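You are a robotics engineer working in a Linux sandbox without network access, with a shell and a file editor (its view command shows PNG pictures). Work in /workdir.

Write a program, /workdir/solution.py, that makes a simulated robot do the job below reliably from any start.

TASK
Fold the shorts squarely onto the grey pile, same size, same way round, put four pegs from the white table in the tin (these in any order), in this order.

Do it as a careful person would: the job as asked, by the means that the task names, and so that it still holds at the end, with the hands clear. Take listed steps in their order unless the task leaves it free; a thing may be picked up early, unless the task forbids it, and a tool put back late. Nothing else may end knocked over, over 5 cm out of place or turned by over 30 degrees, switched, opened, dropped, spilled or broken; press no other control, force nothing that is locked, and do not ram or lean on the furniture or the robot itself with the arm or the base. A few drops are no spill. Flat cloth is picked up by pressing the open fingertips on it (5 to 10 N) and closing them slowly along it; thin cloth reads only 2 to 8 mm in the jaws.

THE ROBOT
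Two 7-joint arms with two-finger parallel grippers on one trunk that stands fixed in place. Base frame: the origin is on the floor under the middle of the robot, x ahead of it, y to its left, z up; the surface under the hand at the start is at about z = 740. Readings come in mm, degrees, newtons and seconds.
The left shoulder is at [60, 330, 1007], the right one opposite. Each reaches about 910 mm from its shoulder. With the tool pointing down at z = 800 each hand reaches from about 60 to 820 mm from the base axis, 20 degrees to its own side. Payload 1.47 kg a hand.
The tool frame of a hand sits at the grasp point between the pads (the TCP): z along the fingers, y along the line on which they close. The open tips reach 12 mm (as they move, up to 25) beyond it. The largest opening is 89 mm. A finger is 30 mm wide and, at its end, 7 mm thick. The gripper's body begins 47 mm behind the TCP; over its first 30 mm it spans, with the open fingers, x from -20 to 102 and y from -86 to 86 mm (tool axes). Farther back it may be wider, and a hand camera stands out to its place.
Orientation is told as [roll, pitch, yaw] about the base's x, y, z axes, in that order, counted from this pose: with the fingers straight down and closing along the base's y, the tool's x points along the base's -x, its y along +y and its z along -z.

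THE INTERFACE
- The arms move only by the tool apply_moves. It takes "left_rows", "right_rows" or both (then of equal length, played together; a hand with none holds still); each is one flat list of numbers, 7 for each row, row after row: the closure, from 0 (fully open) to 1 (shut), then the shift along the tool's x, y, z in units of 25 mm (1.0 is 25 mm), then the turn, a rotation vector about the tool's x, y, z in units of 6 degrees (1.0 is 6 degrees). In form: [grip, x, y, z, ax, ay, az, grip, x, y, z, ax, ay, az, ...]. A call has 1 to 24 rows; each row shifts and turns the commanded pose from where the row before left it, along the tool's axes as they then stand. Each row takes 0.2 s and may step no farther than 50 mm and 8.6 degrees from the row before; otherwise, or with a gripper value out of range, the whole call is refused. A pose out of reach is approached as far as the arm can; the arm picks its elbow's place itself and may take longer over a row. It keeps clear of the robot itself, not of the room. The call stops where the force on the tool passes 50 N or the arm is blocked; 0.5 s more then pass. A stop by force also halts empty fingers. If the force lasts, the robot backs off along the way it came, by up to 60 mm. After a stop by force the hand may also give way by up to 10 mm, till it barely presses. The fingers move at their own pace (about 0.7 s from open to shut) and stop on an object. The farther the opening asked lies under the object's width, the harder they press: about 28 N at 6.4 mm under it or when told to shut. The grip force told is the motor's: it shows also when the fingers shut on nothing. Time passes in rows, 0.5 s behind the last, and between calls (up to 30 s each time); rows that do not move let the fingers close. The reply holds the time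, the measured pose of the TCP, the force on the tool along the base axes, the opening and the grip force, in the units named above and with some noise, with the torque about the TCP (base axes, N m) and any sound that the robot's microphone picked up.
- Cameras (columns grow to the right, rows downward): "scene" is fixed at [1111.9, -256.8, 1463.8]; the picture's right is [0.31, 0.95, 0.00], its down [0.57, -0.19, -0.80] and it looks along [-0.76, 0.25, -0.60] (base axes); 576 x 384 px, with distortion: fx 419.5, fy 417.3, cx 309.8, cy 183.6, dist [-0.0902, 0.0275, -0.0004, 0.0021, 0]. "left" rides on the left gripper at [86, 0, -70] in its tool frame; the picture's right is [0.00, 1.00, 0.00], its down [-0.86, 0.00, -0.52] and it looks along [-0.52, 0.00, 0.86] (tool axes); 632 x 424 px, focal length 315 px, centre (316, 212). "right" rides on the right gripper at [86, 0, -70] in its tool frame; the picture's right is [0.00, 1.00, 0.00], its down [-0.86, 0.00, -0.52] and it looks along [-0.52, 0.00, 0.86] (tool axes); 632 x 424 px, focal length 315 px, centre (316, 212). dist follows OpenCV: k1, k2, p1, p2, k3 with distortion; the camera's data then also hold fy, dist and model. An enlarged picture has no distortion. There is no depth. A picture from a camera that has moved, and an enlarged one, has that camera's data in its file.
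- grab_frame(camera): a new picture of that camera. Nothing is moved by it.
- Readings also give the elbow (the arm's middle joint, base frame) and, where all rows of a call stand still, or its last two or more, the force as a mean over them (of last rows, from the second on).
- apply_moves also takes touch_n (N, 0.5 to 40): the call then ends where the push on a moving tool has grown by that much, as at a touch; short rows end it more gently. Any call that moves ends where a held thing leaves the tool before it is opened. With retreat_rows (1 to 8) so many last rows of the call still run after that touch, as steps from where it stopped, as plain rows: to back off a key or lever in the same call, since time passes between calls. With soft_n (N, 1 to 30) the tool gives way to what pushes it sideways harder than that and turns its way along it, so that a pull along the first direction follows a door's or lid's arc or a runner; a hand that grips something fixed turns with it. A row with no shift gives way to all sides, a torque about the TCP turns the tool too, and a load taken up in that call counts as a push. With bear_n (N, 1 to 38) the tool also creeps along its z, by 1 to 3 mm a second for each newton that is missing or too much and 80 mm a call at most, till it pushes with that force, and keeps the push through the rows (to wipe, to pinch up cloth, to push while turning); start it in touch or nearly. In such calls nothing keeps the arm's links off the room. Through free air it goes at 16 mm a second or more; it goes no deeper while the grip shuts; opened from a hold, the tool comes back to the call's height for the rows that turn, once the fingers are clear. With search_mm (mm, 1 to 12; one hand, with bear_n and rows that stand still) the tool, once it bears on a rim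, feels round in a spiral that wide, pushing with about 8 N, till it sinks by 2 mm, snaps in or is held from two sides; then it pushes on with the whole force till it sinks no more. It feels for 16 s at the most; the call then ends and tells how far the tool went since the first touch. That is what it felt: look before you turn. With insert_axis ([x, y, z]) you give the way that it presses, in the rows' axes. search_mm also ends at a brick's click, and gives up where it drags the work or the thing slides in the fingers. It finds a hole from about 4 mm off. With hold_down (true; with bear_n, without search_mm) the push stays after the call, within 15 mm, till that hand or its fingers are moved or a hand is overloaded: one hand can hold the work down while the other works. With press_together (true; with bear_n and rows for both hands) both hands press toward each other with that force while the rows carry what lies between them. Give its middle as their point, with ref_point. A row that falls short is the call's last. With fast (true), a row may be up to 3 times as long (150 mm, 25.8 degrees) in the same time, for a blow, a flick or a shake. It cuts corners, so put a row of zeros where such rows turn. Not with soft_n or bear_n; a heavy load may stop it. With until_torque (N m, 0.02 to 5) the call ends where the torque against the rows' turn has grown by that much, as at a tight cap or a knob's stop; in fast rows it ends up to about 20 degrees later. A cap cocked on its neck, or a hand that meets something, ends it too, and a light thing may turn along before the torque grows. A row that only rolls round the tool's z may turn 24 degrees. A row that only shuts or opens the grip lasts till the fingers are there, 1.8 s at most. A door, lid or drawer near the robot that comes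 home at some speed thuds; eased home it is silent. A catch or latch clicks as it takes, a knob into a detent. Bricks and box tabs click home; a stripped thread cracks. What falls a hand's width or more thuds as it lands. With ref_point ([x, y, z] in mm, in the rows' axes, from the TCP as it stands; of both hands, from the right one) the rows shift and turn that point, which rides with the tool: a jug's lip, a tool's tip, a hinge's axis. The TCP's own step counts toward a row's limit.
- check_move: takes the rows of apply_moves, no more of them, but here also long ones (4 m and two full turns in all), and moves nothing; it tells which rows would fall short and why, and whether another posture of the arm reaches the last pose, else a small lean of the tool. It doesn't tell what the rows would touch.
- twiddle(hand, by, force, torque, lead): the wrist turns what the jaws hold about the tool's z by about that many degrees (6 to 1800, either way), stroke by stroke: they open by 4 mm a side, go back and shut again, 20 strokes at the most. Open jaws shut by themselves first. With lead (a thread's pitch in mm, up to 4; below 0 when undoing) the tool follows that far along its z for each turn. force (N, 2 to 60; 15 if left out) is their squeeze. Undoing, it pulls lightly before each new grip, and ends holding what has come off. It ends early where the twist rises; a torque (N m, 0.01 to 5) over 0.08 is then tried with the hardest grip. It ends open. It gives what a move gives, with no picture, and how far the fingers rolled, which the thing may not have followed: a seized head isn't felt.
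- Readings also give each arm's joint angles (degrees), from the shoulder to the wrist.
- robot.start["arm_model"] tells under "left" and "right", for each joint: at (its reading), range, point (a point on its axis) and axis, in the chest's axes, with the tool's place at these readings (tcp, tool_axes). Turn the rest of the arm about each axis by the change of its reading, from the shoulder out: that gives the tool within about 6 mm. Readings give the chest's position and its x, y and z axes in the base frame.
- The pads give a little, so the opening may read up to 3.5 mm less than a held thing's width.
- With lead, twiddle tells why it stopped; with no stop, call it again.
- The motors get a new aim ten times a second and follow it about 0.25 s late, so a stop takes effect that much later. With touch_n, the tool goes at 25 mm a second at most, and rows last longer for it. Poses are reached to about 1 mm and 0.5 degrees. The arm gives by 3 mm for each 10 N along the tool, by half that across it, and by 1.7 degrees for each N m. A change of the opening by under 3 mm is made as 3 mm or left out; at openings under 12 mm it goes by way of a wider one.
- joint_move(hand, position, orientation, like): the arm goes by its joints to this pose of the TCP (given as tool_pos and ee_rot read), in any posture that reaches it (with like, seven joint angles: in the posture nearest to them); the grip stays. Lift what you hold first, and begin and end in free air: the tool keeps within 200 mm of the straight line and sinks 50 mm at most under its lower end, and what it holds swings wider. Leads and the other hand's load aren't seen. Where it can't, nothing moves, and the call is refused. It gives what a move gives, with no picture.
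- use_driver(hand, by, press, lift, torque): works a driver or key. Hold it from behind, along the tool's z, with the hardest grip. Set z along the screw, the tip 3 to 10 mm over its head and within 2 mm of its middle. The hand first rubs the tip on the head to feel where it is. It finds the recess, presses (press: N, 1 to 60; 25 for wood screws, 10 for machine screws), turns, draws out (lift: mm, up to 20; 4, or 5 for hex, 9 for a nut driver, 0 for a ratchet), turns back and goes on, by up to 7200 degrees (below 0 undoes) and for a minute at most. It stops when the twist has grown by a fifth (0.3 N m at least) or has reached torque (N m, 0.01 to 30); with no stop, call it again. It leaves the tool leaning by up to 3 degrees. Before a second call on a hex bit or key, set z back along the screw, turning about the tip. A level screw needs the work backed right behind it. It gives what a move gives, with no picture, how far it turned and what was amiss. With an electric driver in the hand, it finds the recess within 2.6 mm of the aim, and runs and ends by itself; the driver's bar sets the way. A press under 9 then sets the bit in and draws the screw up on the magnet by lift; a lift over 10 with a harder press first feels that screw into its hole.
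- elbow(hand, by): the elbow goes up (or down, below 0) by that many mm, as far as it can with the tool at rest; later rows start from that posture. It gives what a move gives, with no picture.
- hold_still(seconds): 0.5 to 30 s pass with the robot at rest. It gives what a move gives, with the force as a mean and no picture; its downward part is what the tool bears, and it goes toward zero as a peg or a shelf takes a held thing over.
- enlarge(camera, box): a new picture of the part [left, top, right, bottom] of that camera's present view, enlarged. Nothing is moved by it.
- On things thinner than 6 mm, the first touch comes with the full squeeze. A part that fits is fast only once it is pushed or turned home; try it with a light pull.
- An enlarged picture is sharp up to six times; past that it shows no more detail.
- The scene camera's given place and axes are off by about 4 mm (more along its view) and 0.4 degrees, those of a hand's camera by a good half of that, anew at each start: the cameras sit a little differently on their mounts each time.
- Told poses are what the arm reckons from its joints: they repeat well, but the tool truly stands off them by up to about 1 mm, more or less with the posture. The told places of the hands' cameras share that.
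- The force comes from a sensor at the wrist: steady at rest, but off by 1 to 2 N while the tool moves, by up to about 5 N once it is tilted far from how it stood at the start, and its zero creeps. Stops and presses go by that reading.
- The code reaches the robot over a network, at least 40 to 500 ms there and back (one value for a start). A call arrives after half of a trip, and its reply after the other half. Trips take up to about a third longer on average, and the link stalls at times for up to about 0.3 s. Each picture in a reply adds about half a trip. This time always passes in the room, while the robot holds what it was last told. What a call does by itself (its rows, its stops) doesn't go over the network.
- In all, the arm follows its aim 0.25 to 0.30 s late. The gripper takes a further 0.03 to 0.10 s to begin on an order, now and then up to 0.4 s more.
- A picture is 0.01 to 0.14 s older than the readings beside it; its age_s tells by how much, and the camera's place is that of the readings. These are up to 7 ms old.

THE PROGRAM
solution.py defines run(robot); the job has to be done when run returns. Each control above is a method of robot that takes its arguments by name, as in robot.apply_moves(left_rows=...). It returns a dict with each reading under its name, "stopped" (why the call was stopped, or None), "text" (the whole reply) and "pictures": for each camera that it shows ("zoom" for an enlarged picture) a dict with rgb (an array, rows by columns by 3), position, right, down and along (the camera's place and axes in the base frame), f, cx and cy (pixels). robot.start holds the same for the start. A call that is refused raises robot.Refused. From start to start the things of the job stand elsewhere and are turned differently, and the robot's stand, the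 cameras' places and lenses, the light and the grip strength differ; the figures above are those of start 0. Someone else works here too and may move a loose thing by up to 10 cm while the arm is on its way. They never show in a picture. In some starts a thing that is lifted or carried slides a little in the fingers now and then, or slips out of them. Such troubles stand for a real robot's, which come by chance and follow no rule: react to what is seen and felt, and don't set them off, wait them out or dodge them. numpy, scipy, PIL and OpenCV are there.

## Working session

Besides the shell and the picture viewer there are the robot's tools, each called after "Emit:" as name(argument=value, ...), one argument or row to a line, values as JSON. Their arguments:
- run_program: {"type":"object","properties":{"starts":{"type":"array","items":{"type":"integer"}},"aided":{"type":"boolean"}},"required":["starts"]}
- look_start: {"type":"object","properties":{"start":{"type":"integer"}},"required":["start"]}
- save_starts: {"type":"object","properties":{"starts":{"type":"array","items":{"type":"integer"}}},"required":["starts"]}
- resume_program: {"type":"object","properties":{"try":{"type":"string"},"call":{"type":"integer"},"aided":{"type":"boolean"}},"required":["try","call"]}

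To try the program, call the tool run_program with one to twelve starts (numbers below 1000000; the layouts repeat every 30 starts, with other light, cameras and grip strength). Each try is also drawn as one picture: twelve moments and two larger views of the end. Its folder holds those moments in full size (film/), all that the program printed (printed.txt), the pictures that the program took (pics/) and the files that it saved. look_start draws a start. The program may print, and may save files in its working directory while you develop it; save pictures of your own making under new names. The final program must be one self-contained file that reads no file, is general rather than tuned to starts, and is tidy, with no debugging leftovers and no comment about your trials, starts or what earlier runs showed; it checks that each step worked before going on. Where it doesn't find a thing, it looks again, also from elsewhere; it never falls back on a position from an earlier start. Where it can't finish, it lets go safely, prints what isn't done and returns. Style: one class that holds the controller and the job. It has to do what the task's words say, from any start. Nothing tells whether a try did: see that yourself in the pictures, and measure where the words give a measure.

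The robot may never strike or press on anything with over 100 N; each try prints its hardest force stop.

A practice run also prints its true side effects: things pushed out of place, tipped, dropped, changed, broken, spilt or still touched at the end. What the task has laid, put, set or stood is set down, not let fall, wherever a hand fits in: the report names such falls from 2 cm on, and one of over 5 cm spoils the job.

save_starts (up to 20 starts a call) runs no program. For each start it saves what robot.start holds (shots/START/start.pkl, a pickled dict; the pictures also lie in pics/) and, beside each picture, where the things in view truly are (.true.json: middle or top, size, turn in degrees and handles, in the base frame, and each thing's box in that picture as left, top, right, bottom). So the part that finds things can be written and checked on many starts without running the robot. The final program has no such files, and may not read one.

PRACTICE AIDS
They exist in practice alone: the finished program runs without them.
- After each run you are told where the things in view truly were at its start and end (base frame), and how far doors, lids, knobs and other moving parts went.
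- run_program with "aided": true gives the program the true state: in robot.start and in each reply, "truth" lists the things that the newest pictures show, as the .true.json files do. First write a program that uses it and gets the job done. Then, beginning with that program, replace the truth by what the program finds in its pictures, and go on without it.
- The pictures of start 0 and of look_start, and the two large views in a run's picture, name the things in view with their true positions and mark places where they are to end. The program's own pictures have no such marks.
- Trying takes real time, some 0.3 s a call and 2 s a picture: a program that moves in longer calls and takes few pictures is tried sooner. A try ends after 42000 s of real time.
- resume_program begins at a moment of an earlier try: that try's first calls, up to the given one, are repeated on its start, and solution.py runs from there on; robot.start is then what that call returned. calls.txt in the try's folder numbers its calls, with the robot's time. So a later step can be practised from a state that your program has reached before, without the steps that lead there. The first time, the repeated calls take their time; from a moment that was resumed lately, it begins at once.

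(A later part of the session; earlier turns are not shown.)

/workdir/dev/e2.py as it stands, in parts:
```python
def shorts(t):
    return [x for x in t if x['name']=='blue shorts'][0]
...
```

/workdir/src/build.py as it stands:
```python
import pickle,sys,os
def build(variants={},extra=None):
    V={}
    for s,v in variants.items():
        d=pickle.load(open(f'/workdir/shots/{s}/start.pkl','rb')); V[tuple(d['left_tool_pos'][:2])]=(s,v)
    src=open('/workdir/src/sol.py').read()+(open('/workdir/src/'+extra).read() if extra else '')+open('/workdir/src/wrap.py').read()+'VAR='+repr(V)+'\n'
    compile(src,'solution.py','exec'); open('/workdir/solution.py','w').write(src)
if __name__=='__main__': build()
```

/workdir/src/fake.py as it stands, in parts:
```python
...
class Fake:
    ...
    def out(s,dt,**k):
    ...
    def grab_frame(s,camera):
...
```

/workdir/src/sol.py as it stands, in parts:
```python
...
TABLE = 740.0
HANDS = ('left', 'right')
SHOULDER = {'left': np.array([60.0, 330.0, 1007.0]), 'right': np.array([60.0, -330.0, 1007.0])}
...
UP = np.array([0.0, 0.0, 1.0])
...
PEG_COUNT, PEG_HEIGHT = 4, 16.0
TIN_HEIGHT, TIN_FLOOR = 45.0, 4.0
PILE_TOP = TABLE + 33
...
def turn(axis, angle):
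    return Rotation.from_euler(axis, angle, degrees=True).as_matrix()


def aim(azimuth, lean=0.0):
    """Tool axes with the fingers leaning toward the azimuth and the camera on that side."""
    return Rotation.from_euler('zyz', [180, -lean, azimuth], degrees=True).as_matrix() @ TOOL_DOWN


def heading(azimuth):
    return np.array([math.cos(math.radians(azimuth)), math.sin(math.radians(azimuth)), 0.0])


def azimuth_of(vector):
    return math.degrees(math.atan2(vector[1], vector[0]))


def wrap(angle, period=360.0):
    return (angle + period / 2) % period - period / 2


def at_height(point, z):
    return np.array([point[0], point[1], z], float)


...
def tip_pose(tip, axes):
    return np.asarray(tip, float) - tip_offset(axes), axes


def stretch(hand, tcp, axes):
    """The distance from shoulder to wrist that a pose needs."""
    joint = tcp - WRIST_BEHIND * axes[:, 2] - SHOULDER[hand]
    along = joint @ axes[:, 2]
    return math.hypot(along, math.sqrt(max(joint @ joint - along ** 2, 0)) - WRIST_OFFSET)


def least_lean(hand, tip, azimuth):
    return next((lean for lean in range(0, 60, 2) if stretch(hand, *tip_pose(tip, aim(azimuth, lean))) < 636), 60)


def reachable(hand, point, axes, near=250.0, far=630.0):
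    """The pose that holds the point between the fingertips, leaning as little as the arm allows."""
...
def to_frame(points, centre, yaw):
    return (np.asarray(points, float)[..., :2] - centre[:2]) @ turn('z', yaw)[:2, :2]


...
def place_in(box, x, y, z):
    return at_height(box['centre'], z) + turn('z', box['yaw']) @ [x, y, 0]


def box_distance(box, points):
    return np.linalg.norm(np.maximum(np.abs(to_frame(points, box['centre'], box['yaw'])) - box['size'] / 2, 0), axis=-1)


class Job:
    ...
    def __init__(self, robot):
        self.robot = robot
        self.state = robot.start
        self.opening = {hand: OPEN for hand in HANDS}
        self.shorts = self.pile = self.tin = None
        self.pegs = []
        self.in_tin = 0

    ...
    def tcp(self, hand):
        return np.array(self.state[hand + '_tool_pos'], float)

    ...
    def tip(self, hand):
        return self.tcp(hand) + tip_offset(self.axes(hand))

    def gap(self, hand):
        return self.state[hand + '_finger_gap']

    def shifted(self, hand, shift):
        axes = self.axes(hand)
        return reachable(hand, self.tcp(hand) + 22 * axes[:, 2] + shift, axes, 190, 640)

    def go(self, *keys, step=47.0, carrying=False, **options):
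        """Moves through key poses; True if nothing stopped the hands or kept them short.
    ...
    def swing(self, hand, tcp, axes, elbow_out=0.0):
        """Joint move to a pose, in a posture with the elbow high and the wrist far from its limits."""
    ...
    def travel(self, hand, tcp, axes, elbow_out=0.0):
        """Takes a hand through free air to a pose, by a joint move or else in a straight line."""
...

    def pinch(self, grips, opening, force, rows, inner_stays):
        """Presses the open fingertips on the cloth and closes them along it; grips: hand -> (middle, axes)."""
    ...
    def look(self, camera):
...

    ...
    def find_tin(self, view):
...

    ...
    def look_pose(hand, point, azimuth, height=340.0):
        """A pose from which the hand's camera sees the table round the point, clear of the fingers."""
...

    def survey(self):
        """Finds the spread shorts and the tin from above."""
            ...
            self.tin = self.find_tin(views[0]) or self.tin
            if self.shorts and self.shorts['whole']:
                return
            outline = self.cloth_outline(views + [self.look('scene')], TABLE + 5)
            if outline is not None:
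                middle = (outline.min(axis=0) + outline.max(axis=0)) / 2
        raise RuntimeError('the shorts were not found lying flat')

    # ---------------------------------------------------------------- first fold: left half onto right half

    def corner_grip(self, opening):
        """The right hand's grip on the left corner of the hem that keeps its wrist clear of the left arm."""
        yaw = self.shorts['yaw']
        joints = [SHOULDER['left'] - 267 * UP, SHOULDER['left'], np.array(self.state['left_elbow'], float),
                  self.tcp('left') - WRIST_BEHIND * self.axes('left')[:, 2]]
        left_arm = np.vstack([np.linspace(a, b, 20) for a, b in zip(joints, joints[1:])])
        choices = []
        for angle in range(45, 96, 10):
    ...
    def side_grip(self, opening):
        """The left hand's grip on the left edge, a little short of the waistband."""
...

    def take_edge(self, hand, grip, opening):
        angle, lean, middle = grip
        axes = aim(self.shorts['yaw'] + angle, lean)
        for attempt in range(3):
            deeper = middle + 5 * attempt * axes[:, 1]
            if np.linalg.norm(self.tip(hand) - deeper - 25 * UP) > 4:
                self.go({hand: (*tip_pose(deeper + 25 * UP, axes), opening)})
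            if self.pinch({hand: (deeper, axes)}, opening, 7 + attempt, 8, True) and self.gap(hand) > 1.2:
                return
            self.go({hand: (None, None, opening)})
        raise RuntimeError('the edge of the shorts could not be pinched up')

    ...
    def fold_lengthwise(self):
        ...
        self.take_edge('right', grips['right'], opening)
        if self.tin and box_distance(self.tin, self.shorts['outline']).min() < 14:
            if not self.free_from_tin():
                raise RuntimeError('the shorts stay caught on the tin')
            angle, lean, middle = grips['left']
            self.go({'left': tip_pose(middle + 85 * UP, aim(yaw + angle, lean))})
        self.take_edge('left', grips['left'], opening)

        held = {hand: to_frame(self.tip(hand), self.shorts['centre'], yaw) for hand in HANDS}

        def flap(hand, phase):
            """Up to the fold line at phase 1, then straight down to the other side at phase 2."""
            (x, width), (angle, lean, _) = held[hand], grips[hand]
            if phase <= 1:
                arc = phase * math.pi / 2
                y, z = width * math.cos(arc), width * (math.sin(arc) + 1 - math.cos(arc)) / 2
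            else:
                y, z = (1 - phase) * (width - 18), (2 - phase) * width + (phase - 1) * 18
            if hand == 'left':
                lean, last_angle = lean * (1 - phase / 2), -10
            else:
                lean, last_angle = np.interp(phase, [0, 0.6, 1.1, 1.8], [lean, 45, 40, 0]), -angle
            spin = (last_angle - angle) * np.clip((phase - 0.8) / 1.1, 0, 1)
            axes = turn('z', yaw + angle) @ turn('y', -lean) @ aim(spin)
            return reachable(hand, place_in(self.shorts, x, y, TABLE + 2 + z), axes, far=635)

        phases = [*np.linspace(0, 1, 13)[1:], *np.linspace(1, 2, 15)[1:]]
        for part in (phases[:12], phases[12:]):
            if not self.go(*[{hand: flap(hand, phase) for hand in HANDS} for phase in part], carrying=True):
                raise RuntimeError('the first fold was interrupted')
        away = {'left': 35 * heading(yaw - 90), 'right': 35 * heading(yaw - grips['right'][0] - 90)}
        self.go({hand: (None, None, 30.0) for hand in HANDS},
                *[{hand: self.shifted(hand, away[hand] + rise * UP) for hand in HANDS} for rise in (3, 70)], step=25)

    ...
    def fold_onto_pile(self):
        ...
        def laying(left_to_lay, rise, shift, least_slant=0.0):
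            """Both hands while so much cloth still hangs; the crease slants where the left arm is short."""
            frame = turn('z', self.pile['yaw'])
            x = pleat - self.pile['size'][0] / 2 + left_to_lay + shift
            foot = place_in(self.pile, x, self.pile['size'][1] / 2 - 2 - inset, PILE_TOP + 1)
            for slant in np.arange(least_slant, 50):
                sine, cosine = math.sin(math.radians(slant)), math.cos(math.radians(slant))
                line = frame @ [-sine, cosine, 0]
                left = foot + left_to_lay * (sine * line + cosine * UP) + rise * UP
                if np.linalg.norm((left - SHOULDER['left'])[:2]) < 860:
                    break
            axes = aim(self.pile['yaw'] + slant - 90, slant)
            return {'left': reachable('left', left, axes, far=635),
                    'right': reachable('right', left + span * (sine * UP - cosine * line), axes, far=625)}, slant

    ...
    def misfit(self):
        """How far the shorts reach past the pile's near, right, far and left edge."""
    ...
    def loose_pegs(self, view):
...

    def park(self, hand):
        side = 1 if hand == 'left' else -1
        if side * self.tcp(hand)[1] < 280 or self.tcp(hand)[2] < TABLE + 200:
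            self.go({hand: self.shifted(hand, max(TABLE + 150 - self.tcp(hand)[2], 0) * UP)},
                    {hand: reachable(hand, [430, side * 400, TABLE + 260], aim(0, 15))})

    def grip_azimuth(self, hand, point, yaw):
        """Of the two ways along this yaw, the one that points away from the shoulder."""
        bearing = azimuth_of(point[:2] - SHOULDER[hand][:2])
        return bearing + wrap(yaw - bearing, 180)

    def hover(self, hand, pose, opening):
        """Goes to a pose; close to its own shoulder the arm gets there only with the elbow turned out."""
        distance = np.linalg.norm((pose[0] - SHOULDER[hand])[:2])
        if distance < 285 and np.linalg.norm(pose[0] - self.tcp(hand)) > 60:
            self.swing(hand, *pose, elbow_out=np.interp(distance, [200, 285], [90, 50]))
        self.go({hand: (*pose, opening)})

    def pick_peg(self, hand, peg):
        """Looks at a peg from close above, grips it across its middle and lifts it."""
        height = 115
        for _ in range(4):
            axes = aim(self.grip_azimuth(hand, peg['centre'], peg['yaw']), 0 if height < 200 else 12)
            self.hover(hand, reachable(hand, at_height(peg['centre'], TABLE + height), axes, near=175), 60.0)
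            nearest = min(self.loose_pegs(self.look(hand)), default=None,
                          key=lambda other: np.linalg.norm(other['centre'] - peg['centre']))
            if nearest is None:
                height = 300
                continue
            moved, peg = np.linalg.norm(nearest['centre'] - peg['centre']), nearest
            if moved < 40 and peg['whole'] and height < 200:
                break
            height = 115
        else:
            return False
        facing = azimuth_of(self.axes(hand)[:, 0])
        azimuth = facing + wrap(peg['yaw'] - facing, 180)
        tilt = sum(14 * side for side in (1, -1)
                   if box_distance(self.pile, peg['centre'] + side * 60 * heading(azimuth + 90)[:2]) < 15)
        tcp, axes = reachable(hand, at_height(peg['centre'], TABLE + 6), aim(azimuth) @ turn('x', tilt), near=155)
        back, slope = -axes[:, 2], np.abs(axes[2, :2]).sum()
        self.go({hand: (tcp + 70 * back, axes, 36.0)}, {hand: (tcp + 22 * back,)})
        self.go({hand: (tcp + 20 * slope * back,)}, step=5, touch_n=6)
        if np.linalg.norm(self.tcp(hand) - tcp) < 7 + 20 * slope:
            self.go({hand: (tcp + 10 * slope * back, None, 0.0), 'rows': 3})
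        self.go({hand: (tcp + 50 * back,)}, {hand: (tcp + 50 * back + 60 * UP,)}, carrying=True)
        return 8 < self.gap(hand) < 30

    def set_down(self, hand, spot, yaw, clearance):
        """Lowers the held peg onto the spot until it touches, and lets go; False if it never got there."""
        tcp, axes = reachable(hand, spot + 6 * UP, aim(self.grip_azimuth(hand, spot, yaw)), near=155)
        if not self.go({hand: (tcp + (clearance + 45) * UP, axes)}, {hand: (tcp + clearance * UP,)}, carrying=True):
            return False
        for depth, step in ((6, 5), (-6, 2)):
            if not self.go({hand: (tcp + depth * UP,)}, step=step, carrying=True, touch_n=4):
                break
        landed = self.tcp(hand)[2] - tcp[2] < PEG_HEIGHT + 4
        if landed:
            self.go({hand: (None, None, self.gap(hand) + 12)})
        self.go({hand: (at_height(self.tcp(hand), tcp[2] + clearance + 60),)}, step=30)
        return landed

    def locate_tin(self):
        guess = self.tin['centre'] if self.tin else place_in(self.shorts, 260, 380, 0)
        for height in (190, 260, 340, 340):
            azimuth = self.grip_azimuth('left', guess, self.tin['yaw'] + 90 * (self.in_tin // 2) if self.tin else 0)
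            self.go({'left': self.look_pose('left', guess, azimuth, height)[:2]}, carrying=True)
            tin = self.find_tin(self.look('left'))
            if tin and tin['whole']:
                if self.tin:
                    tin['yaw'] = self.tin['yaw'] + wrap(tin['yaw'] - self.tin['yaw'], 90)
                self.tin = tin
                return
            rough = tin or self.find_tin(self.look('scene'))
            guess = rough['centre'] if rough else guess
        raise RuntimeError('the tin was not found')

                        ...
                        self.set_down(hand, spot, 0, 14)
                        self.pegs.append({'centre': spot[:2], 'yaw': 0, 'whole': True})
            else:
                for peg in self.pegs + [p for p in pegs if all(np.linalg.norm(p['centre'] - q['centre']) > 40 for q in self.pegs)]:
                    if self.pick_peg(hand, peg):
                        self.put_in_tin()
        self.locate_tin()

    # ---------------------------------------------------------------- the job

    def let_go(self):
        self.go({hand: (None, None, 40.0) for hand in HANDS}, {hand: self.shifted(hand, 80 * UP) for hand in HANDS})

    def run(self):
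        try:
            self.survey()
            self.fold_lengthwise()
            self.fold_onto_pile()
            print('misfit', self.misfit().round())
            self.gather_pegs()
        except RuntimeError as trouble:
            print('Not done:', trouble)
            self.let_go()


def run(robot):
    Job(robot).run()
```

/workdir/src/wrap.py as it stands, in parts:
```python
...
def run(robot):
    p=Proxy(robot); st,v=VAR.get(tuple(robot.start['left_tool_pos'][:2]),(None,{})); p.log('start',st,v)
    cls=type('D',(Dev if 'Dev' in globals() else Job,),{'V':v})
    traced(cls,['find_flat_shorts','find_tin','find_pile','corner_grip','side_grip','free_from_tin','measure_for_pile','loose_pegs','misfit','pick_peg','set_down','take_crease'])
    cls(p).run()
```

View /workdir/tmp/a.png

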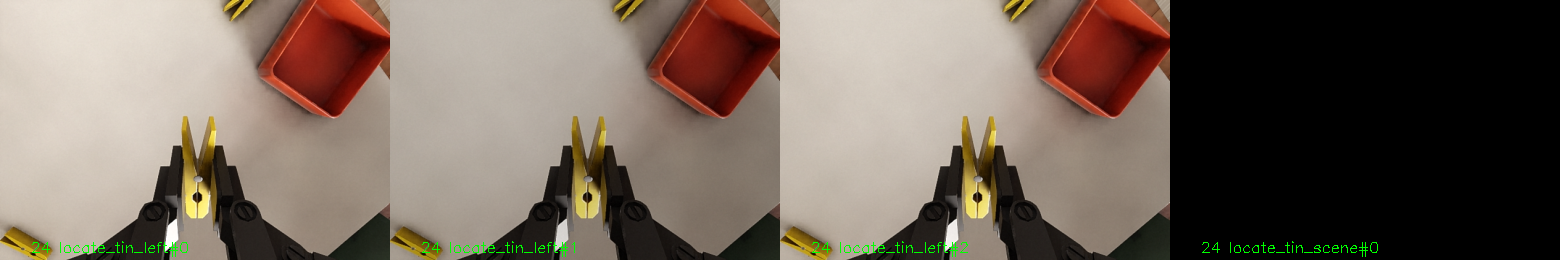

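```bash
cd /workdir; sed -n 303,323p src/sol.py; cat src/fake.py | cut -c1-200 | head -90
```

```text
                centre, size, yaw = cv2.minAreaRect(outline.astype(np.float32))
                if size[0] < size[1]:
                    size, yaw = size[::-1], yaw + 90
                left, top, width, depth = cv2.boundingRect(contour)
                whole = min(left, top) > 0 and left + width < mask.shape[1] and top + depth < mask.shape[0]
                boxes.append({'centre': np.array(centre), 'size': np.array(size), 'yaw': wrap(yaw, 180),
                              'outline': outline, 'whole': whole})
        return boxes

    def find_tin(self, view):
        tins = [box for box in self.solids(view, 'red', TIN_HEIGHT) if 100 < box['size'][1] <= box['size'][0] < 140]
        return min(tins, key=lambda box: box['size'][0] - box['size'][1], default=None)

    def find_pegs(self, view):
        pegs = [box for box in self.solids(view, 'yellow', PEG_HEIGHT) if 30 < box['size'][0] < 160]
        for peg in pegs:
            moments = cv2.moments(peg['outline'].astype(np.float32))
            peg['whole'] &= bool(58 < peg['size'][0] < 90 and peg['size'][1] > 13)
            peg['yaw'] = azimuth_of((moments['mu20'] - moments['mu02'], 2 * moments['mu11'])) / 2
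        return pegs

"""kinematic stand-in with drawn pictures: checks flow, rows, reach and clearance"""
import sys,pickle,os,importlib.util,traceback,numpy as np,cv2
sys.path.insert(0,'/workdir/dev'); sys.path.insert(0,'/workdir/tmp')
from scipy.spatial.transform import Rotation as Rot
from kin import rot,R0,Arm
from clear import chain,sd
from lay import things
from vis import project
import base as B
def rect(c,yaw,l,w):
    return np.array([[1,1],[1,-1],[-1,-1],[-1,1]])*[l/2,w/2]@B.rz(yaw)[:2,:2].T+c[:2]
class Fake:
    class Refused(Exception): pass
    def __init__(s,st,m):
        s.m=m; s.start=pickle.load(open(f'/workdir/shots/{st}/start.pkl','rb')); T=things(st)
        S=[t for t in T if t['name']=='blue shorts'][0]; s.o=np.array([S['neck'][0]-480,S['neck'][1]])
        P=sorted([t for t in T if t['name']=='folded grey shorts'],key=lambda t:-t['centre'][2]); s.pile=np.array(P[0]['centre'][:2]) if P else s.o+[250,-470]
        t=[t for t in T if t['name']=='tin']; s.tin=(np.array(t[0]['centre'][:2]),t[0]['yaw']) if t else (s.o+[235,357],-90)
        s.pegs=[]
        for t in T:
            if t['name']=='peg' and all(np.linalg.norm(p[0][:2]-t['centre'][:2])>5 for p in s.pegs): s.pegs.append([np.array(t['centre'],float),t['yaw'],None])
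        s.l={k:v for k,v in s.start.items() if k not in('pictures','truth','arm_model')}
        s.P={h:(np.array(s.l[h+'_tool_pos']),rot(*s.l[h+'_ee_rot'])) for h in('left','right')}
        s.A={h:Arm(s.start,h) for h in s.P}; s.q={h:np.array(s.l[h+'_joint angles']) for h in s.P}; s.stage=0
    def out(s,dt,**k):
        s.l=dict(s.l); s.l['time']+=dt; s.l['stopped']=None; s.l['text']=''; C={}
        for h,(p,R) in s.P.items():
            s.l[h+'_tool_pos']=p.tolist(); s.l[h+'_ee_rot']=Rot.from_matrix(R@R0).as_euler('xyz',degrees=True).tolist(); s.l[h+'_joint angles']=s.q[h].tolist()
            C[h]=chain(s.A[h],s.q[h]); s.l[h+'_elbow']=C[h]['up2'][1].tolist()
        r={**s.l,**k}
        d=min((sd(C['left'][a],C['right'][b])-(55 if a in('cam','hand','fing') and b in('cam','hand','fing') else 90 if 'cam' in(a,b) else 125),a,b) for a in C['left'] for b in C['right'])
        if d[0]<0: r['reach clear']=f'{d[0]:.0f} {d[1]} {d[2]}'
        return r
    def joint_move(s,hand,position,orientation,like=None):
        s.P[hand]=(np.array(position),rot(*orientation)); s.q[hand],e,a=s.A[hand].ik(*s.P[hand],like,200)
        return s.out(3.5,**({'reach':f'jm {e:.0f} {a:.0f}'} if e>2 else {}))
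    def apply_moves(s,left_rows=None,right_rows=None,**k):
        x={}; st=[f.name for f in traceback.extract_stack()]; slow=0
        for h,rows in(('left',left_rows),('right',right_rows)):
            if not rows: continue
            rows=np.array(rows).reshape(-1,7); n=len(rows); assert n<=24
            for i,r in enumerate(rows):
                assert np.linalg.norm(r[1:4])<=2 and np.linalg.norm(r[4:])*6<=8.6 and 0<=r[0]<=1,(h,r)
                if 'touch_n' in k: slow+=max(np.linalg.norm(r[1:4])-0.2,0)
                p,R=s.P[h]; s.P[h]=(p+R@r[1:4]*25,R@Rot.from_rotvec(r[4:]*6,degrees=True).as_matrix())
                s.q[h],e,a=s.A[h].ik(*s.P[h],s.q[h],25)
                if e>3: x[h+' reach']=f'row {i} off {e:.0f} q={s.q[h].round()}'
                g=89*(1-r[0]); tip=s.P[h][0]+22*s.P[h][1][:,2]; az=np.degrees(np.arctan2(*s.P[h][1][1::-1,1]))+90
                for pg in s.pegs:
                    if pg[2] is None and g<18<s.l[h+'_finger_gap'] and np.linalg.norm(pg[0]-tip)<14: pg[2]=(h,pg[1]-az,pg[0]-tip)
                    if pg[2] and pg[2][0]==h:
                        pg[0]=tip+pg[2][2]; pg[1]=az+pg[2][1]
                        if g>19: pg[2]=None
                        else: g=18
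                s.l[h+'_finger_gap']=max(g,3.5 if 'fold_lengthwise' in st else 9 if 'fold_onto_pile' in st else 0)
        if 'fold_onto_pile' in st: s.stage=max(s.stage,2 if s.l['left_finger_gap']<12 else 3 if s.stage==2 else 1)
        return s.out(0.2*n+0.7+slow,**x)
    def check_move(s,**k): return {'text':''}
    def grab_frame(s,camera):
        p=dict(s.start['pictures'][camera])
        if camera!='scene':
            x,R=s.P[camera]; p.update(position=x+R@[86,0,-70],right=R[:,1],down=R@[-0.857,0,-0.515],along=R@[-0.515,0,0.857])
        im=np.full_like(p['rgb'],(140,90,60))
        def poly(P,z,c,hull=False):
            P=np.vstack([np.linspace(a,b,12) for a,b in zip(P,np.roll(P,-1,0))]); zs=np.atleast_1d(z)
            u,v,w=project(p,np.vstack([np.c_[P,np.full(len(P),zz)] for zz in zs])); k=w>25
            if k.sum()<3: return
            U=np.clip(np.c_[u-.5,v-.5][k]*8,-9e4,9e4).astype(np.int32); cv2.fillPoly(im,[cv2.convexHull(U) if hull else U],c,shift=3)
        poly(np.array([[-45,470],[660,470],[660,-650],[-45,-650]])+s.o,740,(190,190,190),True)
        half=np.array([(0,-25)]+[(a,-B.W(a)) for a in(0,155,180,280,330,380,430,480)]+[(480,0),(187,0)])
        if s.stage<2: poly(half+s.o,745,(50,110,160))
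        if s.stage<1: poly(half*[1,-1]+s.o,745,(50,110,160))
        poly(s.m.PILE_SHAPE+s.pile,769,(115,115,118))
        if s.stage>2: poly(s.m.PILE_SHAPE+s.pile,783,(50,110,160))
        poly(rect(*s.tin,120,120),[740,785],(180,50,35),True)
        for c,y,_ in s.pegs: poly(rect(c,y,70,19),[c[2]-8,c[2]+8],(200,175,30),True)
        p['rgb']=im
        return {'pictures':{camera:p}}
if __name__=='__main__':
    d=f'/workdir/tmp/fk{os.getpid()}'; os.makedirs(d); os.chdir(d)
    sp=importlib.util.spec_from_file_location('solution','/workdir/solution.py'); m=importlib.util.module_from_spec(sp); sp.loader.exec_module(m)
    for st in sys.argv[1:]:
        F=Fake(int(st),m); m.run(F)
        print('==',st,F.o,'t=%.0f'%F.l['time'],'in tin',sum(np.abs(p[0][:2]-F.tin[0]).max()<40 for p in F.pegs),flush=True)
        os.system(f"grep -E '!!' log.txt | sed 's/|.*!! /!!/' | cut -c1-150 | head -6; cp log.txt /workdir/tmp/fake{st}.txt")
    os.system(f'rm -r {d}')
```

```bash
cd /workdir; cp src/sol.py src/sol_v1.py; python - <<'EOF'
s=open('src/sol.py').read()
def cut(a,b,new):
    global s
    i=s.index(a); j=s.index(b,i); s=s[:i]+new+s[j:]
def rep(a,b):
    global s
    assert s.count(a)==1,(a,s.count(a)); s=s.replace(a,b)
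rep("        self.pegs = []\n","")
rep("    def shifted(self, hand, shift):","""    def force(self, hand):
        return np.array(self.state[hand + '_ft_force'], float)

    def shifted(self, hand, shift):""")
rep("""    # ---------------------------------------------------------------- first fold: left half onto right half
""","""    def locate_tin(self, turned=0.0):
        \"\"\"Brings the left hand over the tin, turned by so much against its sides, and measures it anew.\"\"\"
        guess = self.tin['centre'] if self.tin else place_in(self.shorts, 260, 380, 0)
        for height in (190, 260, 340, 400):
            azimuth = self.grip_azimuth('left', guess, wrap(self.tin['yaw'], 90) + turned if self.tin else 0)
            self.travel('left', *self.look_pose('left', guess, azimuth, height)[:2])
            tin = self.find_tin(self.look('left'))
            if tin and tin['whole']:
                self.tin = tin
                return
            rough = tin or self.find_tin(self.look('scene'))
            guess = rough['centre'] if rough else guess
        raise RuntimeError('the tin was not found')

    # ---------------------------------------------------------------- freeing the cloth from the tin

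    def touches_tin(self):
        return bool(self.tin) and box_distance(self.tin, self.shorts['outline']).min() < 7

    def draw_tin_off(self, home):
        \"\"\"Pins the cloth down, tips the tin toward it and draws it off, then stands it 30 mm beside its home.\"\"\"
        self.locate_tin()
        outline, yaw = self.shorts['outline'], self.shorts['yaw']
        caught = outline[np.argmin(box_distance(self.tin, outline))]
        lengthwise = yaw + wrap(self.tin['yaw'] - yaw, 90)
        along, outward, axes = heading(lengthwise), heading(lengthwise + 90), aim(lengthwise)
        pivot = at_height(self.tin['centre'], TABLE + 2) - (TIN_SIDE / 2 - 1) * outward
        pivot += np.clip((caught - self.tin['centre']) @ along[:2], -30, 30) * along
        wall = tip_pose(pivot + 20 * UP, axes)[0]
        pin = place_in(self.shorts, to_frame(caught, self.shorts['centre'], yaw)[0] + self.V.get('px', 10), 45, TABLE + 6)
        pinning = aim(yaw + 75, max(35, least_lean('right', pin, yaw + 75)))
        self.travel('right', *tip_pose(pin + 70 * UP, pinning), elbow_out=30)
        self.go({'left': (wall + 32 * UP, axes, 24.0), 'right': (*tip_pose(pin + 20 * UP, pinning), self.V.get('pg', 45.0))})
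        if self.go({'left': (wall,), 'right': tip_pose(pin, pinning)}, step=6, touch_n=8):
            self.go({'left': (None, None, 0.0)})
        if 1 < self.gap('left') < 8:
            self.go({'right': (), 'rows': 4}, bear_n=self.V.get('hf', 28), hold_down=True)
            lift, roll = self.V.get('lift', 40), self.V.get('roll', 45)

            def tipped(angle, shift):
                tilt = Rotation.from_rotvec(angle * along, degrees=True).as_matrix()
                return {'left': (pivot + tilt @ (wall - pivot) + lift * UP + shift, tilt @ axes)}

            self.go(tipped(0, -4 * outward), carrying=True)
            for force in (18, 24, 30):
                self.go(tipped(roll, 5 * outward), carrying=True)
                if self.go(tipped(roll, 65 * outward), step=10, carrying=True, touch_n=force):
                    break
                self.go(tipped(roll, 25 * outward), tipped(-10, 25 * outward), tipped(roll, 25 * outward), carrying=True)
            taut = np.linalg.norm(self.force('left')) > 5
            aside = at_height(home - self.tin['centre'], 0) + (0 if taut else 30) * outward
            self.go(tipped(0, aside), {'left': (wall + aside + 6 * UP,)}, carrying=True)
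            self.go({'left': (wall + aside - 3 * UP,)}, step=3, carrying=True, touch_n=3)
        self.go({'left': (None, None, 24.0)})
        self.go({hand: (self.tcp(hand) + 90 * UP,) for hand in HANDS})

    def free_shorts(self):
        \"\"\"A tin that stands on the edge of the cloth catches it and would be dragged along.\"\"\"
        home = self.tin['centre'] if self.tin else None
        for _ in range(3):
            if not self.touches_tin():
                return
            self.draw_tin_off(home)
            self.survey()
        if self.touches_tin():
            raise RuntimeError('the shorts stay caught on the tin')

    # ---------------------------------------------------------------- first fold: left half onto right half
""")
rep("TIN_HEIGHT, TIN_FLOOR = 45.0, 4.0","TIN_SIDE, TIN_HEIGHT, TIN_FLOOR = 120.0, 45.0, 4.0")
cut("    def take_edge(self","        held = {hand","""    def take_edge(self, grips, opening):
        \"\"\"Pinches up the edge of the cloth with both hands, a little farther in with a hand that missed it.\"\"\"
        empty = HANDS
        for attempt in range(3):
            axes = {hand: aim(self.shorts['yaw'] + grips[hand][0], grips[hand][1]) for hand in empty}
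            places = {hand: (grips[hand][2] + 5 * attempt * axes[hand][:, 1], axes[hand]) for hand in empty}
            self.go({hand: (*tip_pose(middle + 25 * UP, axes), opening) for hand, (middle, axes) in places.items()})
            self.pinch(places, opening, 7 + attempt, 8, True)
            empty = [hand for hand in empty if not 1.2 < self.gap(hand) < 15]
            if not empty:
                return
            self.go({hand: (None, None, opening) for hand in empty})
        raise RuntimeError('the edge of the shorts could not be pinched up')

    def fold_lengthwise(self):
        opening, yaw = 45.0, self.shorts['yaw']
        grips = {'left': self.side_grip(opening)}
        angle, lean, middle = grips['left']
        self.travel('left', *tip_pose(middle + 85 * UP, aim(yaw + angle, lean)), elbow_out=45)
        grips['right'] = angle, lean, middle = self.corner_grip(opening)
        self.travel('right', *tip_pose(middle + [30, -170, 70], aim(yaw + angle, max(lean, 25))), elbow_out=55)
        self.go({'right': (*tip_pose(middle + [15, -90, 35], aim(yaw + angle, max(lean, 25))), opening)})
        self.take_edge(grips, opening)
        short = {'left': self.V.get('kl', 30), 'right': self.V.get('kr', 18)}
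        slack = self.V.get('slack', 14)
""")
rep("y, z = (1 - phase) * (width - 18), (2","y, z = (1 - phase) * (width - short[hand]), (2")
rep("""            spin = (last_angle - angle) * np.clip((phase - 0.8) / 1.1, 0, 1)
""","""                x += slack * np.clip((phase - 0.5) / 1.2, 0, 1)
            spin = (last_angle - angle) * np.clip((phase - 0.8) / 1.1, 0, 1)
""")
rep("""        for part in (phases[:12], phases[12:]):
            if not self.go(*[{hand: flap(hand, phase) for hand in HANDS} for phase in part], carrying=True):
                raise RuntimeError('the first fold was interrupted')
""","""        for part in (phases[:12], phases[12:20], phases[20:]):
            if not self.go(*[{hand: flap(hand, phase) for hand in HANDS} for phase in part], carrying=True):
                raise RuntimeError('the first fold was interrupted')
        self.peek('left', 'right')
""")
rep("x = pleat - self.pile['size'][0] / 2 + left_to_lay + shift","x = pleat + self.V.get('dx', 10) - self.pile['size'][0] / 2 + left_to_lay + shift")
rep("self.pile['size'][1] / 2 - 2 - inset","self.pile['size'][1] / 2 - self.V.get('dy', 6) - inset")
cut("    def park(self","    def grip_azimuth","""    def park(self, hand):
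        side = 1 if hand == 'left' else -1
        if side * self.tcp(hand)[1] < 400 or self.tcp(hand)[2] < TABLE + 200:
            self.travel(hand, *reachable(hand, [400, side * 520, TABLE + 290], aim(side * 30, 15)))

""")
cut("    def hover(self","    def pick_peg","""    def hover(self, hand, pose, opening):
        \"\"\"Goes to a pose; close to its own shoulder the arm gets there only with the elbow turned out.\"\"\"
        if np.linalg.norm(pose[0] - self.tcp(hand)) > 130 or (pose[1] * self.axes(hand)).sum() < 2:
            self.swing(hand, *pose, elbow_out=np.interp(stretch(hand, *pose), [150, 230, 300], [80, 50, 0]))
        self.go({hand: (*pose, opening)})

""")
rep("        height = 115\n        for","        height = 130\n        for")
rep("            height = 115\n        else","            height = 130\n        else")
rep("axes, near=175), 60.0)","axes, near=200), 60.0)")
rep("aim(azimuth) @ turn('x', tilt), near=155)","aim(azimuth) @ turn('x', tilt), near=185)")
rep("aim(self.grip_azimuth(hand, spot, yaw)), near=155)","aim(self.grip_azimuth(hand, spot, yaw)), near=185)")
rep("""{hand: (tcp + 50 * back + 60 * UP,)}, carrying=True)
        return 8 < self.gap(hand) < 30""","""{hand: (tcp + 50 * back + 80 * UP,)}, carrying=True)
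        return self.holds_peg(hand)

    def holds_peg(self, hand):
        return self.opening[hand] == 0 and 8 < self.gap(hand) < 30""")
rep("tcp[2] + clearance + 60),)}, step=30)","tcp[2] + 120),)})")
cut("    def locate_tin(self):\n        guess","    # ---------------------------------------------------------------- the job","""    def lay_aside(self, hand, pegs):
        \"\"\"Lays the held peg on a free spot in the middle of the table; returns where it lies.\"\"\"
        others = [peg['centre'] for peg in pegs] + ([self.tin['centre']] if self.tin else [])
        spots = [place_in(self.shorts, x, y - 0.6 * self.shorts['centre'][1], TABLE)
                 for y in (0, 70) for x in (110, 210, 310)]
        spot = max(spots, key=lambda s: min([95] + [np.linalg.norm(s[:2] - other) for other in others]))
        self.travel(hand, *reachable(hand, spot + 120 * UP, aim(self.grip_azimuth(hand, spot, 0))))
        self.set_down(hand, spot, 0, 14)
        return {'centre': spot[:2], 'yaw': 0.0}

    def put_in_tin(self):
        \"\"\"Lays the held peg in the tin: two side by side on its floor, the next two across them.\"\"\"
        layer, side = divmod(self.in_tin % PEG_COUNT, 2)
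        for offset in (19, 12):
            self.locate_tin(90 * layer)
            if not self.holds_peg('left'):
                return
            yaw = wrap(self.tin['yaw'], 90) + 90 * layer
            spot = at_height(self.tin['centre'], TABLE + TIN_FLOOR + layer * PEG_HEIGHT)
            spot += (1 - 2 * side) * offset * heading(yaw + 90)
            if self.set_down('left', spot, yaw, TABLE + TIN_HEIGHT + 6 - spot[2]):
                self.in_tin += 1
                return

    def scan(self, hand, spots, pegs):
        \"\"\"Adds to the pegs those that the hand sees lying loose round some spots on the table.\"\"\"
        for x, y in spots:
            spot = place_in(self.shorts, x, y, 0)
            azimuth = azimuth_of(spot - SHOULDER[hand]) + (45 if hand == 'left' else 0)
            self.travel(hand, *self.look_pose(hand, spot, azimuth, 330)[:2])
            pegs += [peg for peg in self.loose_pegs(self.look(hand))
                     if all(np.linalg.norm(peg['centre'] - other['centre']) > 30 for other in pegs)]

    def gather_pegs(self):
        \"\"\"The left hand fills the tin; the right hand first passes over the pegs that only it can reach.\"\"\"
        for attempt in range(4):
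            pegs = []
            self.park('left')
            self.scan('right', [(120, -420), (150, -130), (480, -330)][:3 if attempt else 1], pegs)
            for number, peg in enumerate(pegs):
                left, right = (np.linalg.norm(peg['centre'] - SHOULDER[hand][:2]) for hand in HANDS)
                if (left > 690 or right < 210) and self.pick_peg('right', peg):
                    pegs[number] = self.lay_aside('right', pegs)
            self.park('right')
            self.scan('left', [(220, 300), (480, 150)][:2 if attempt else 1], pegs)
            for peg in pegs:
                if np.linalg.norm(peg['centre'] - SHOULDER['left'][:2]) < 780 and self.pick_peg('left', peg):
                    self.put_in_tin()
                    if self.holds_peg('left'):
                        self.lay_aside('left', pegs)
            self.locate_tin()
            if self.in_tin >= PEG_COUNT and not self.loose_pegs(self.look('left')):
                return
        raise RuntimeError(f'only {self.in_tin} of {PEG_COUNT} pegs are in the tin')

""")
cut("    def let_go(self):","def run(robot):","""    def let_go(self):
        \"\"\"Lowers whatever a hand still holds until it touches, opens, and lifts both hands clear.\"\"\"
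        holding = [hand for hand in HANDS if self.opening[hand] == 0 and self.gap(hand) > 1.2]
        if holding:
            self.go({hand: self.shifted(hand, (TABLE + 10 - self.tip(hand)[2]) * UP) for hand in holding},
                    step=6, touch_n=5)
            self.go({hand: (None, None, 34.0) for hand in holding})
        self.go({hand: self.shifted(hand, max(TABLE + 150 - self.tip(hand)[2], 0) * UP) for hand in HANDS})

    V = {}

    def peek(self, *cameras):
        for camera in cameras:
            self.robot.grab_frame(camera=camera)

    def run(self):
        try:
            self.survey()
            self.free_shorts()
            self.fold_lengthwise()
            self.fold_onto_pile()
            print('misfit', self.misfit().round())
            if self.V.get('pegs', True):
                self.gather_pegs()
        except RuntimeError as trouble:
            print('Not done:', trouble)
            self.let_go()


""")
open('src/sol.py','w').write(s)
w=open('src/wrap.py').read()
w=w.replace("'free_from_tin',","'touches_tin',")
open('src/wrap.py','w').write(w)
f=open('src/fake.py').read()
f=f.replace("3.5 if 'fold_lengthwise' in st else","3.5 if 'fold_lengthwise' in st or 'draw_tin_off' in st else")
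f=f.replace("        if 'fold_onto_pile' in st: s.stage","        if 'draw_tin_off' in st and 'hold_down' in k: s.tin=(s.tin[0]+[0,30],s.tin[1])\n        if 'fold_onto_pile' in st: s.stage")
open('src/fake.py','w').write(f)
EOF
python src/build.py; (python src/fake.py 0 4 13 20 > tmp/f1.txt 2>&1 &  python src/fake.py 2 9 24 27 > tmp/f2.txt 2>&1; wait); cat tmp/f1.txt tmp/f2.txt
```

```text
misfit [-2. -6.  2.  1.]
== 0 [325.  20.] t=221 in tin 4
misfit [-1. -5.  1.  1.]
== 4 [325. 120.] t=201 in tin 4
misfit [-1. -6.  2.  1.]
== 13 [275. -30.] t=239 in tin 4
misfit [-1. -6.  3.  2.]
== 20 [225. 120.] t=220 in tin 4
misfit [-1. -5.  1. -1.]
== 2 [275.  70.] t=191 in tin 4
misfit [-0. -5.  0.  0.]
== 9 [225.  20.] t=221 in tin 4
misfit [-1. -5.  2. -0.]
== 24 [225. 170.] t=167 in tin 4
misfit [-1. -5.  1.  0.]
== 27 [225. 170.] t=211 in tin 4
```

```bash
cd /workdir; cat > tmp/b.py <<'EOF'
import sys; sys.path.insert(0,'/workdir/src')
from build import build
V={0:dict(roll=45,lift=40,slack=14),4:dict(roll=50,lift=30,slack=8),5:dict(roll=35,lift=40,slack=20),13:dict(roll=45,lift=60,slack=14),
20:dict(roll=55,lift=40,slack=20),8:dict(roll=45,lift=40,pg=14.,slack=4),9:dict(roll=45,lift=40,pg=80.,slack=14),29:dict(roll=40,lift=50,px=40,slack=10),
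2:dict(slack=14),16:dict(slack=20),24:dict(slack=24),28:dict(slack=10)}
for v in V.values(): v['pegs']=False
build(V); print(list(V))
EOF
python tmp/b.py
```

```text
[0, 4, 5, 13, 20, 8, 9, 29, 2, 16, 24, 28]
```

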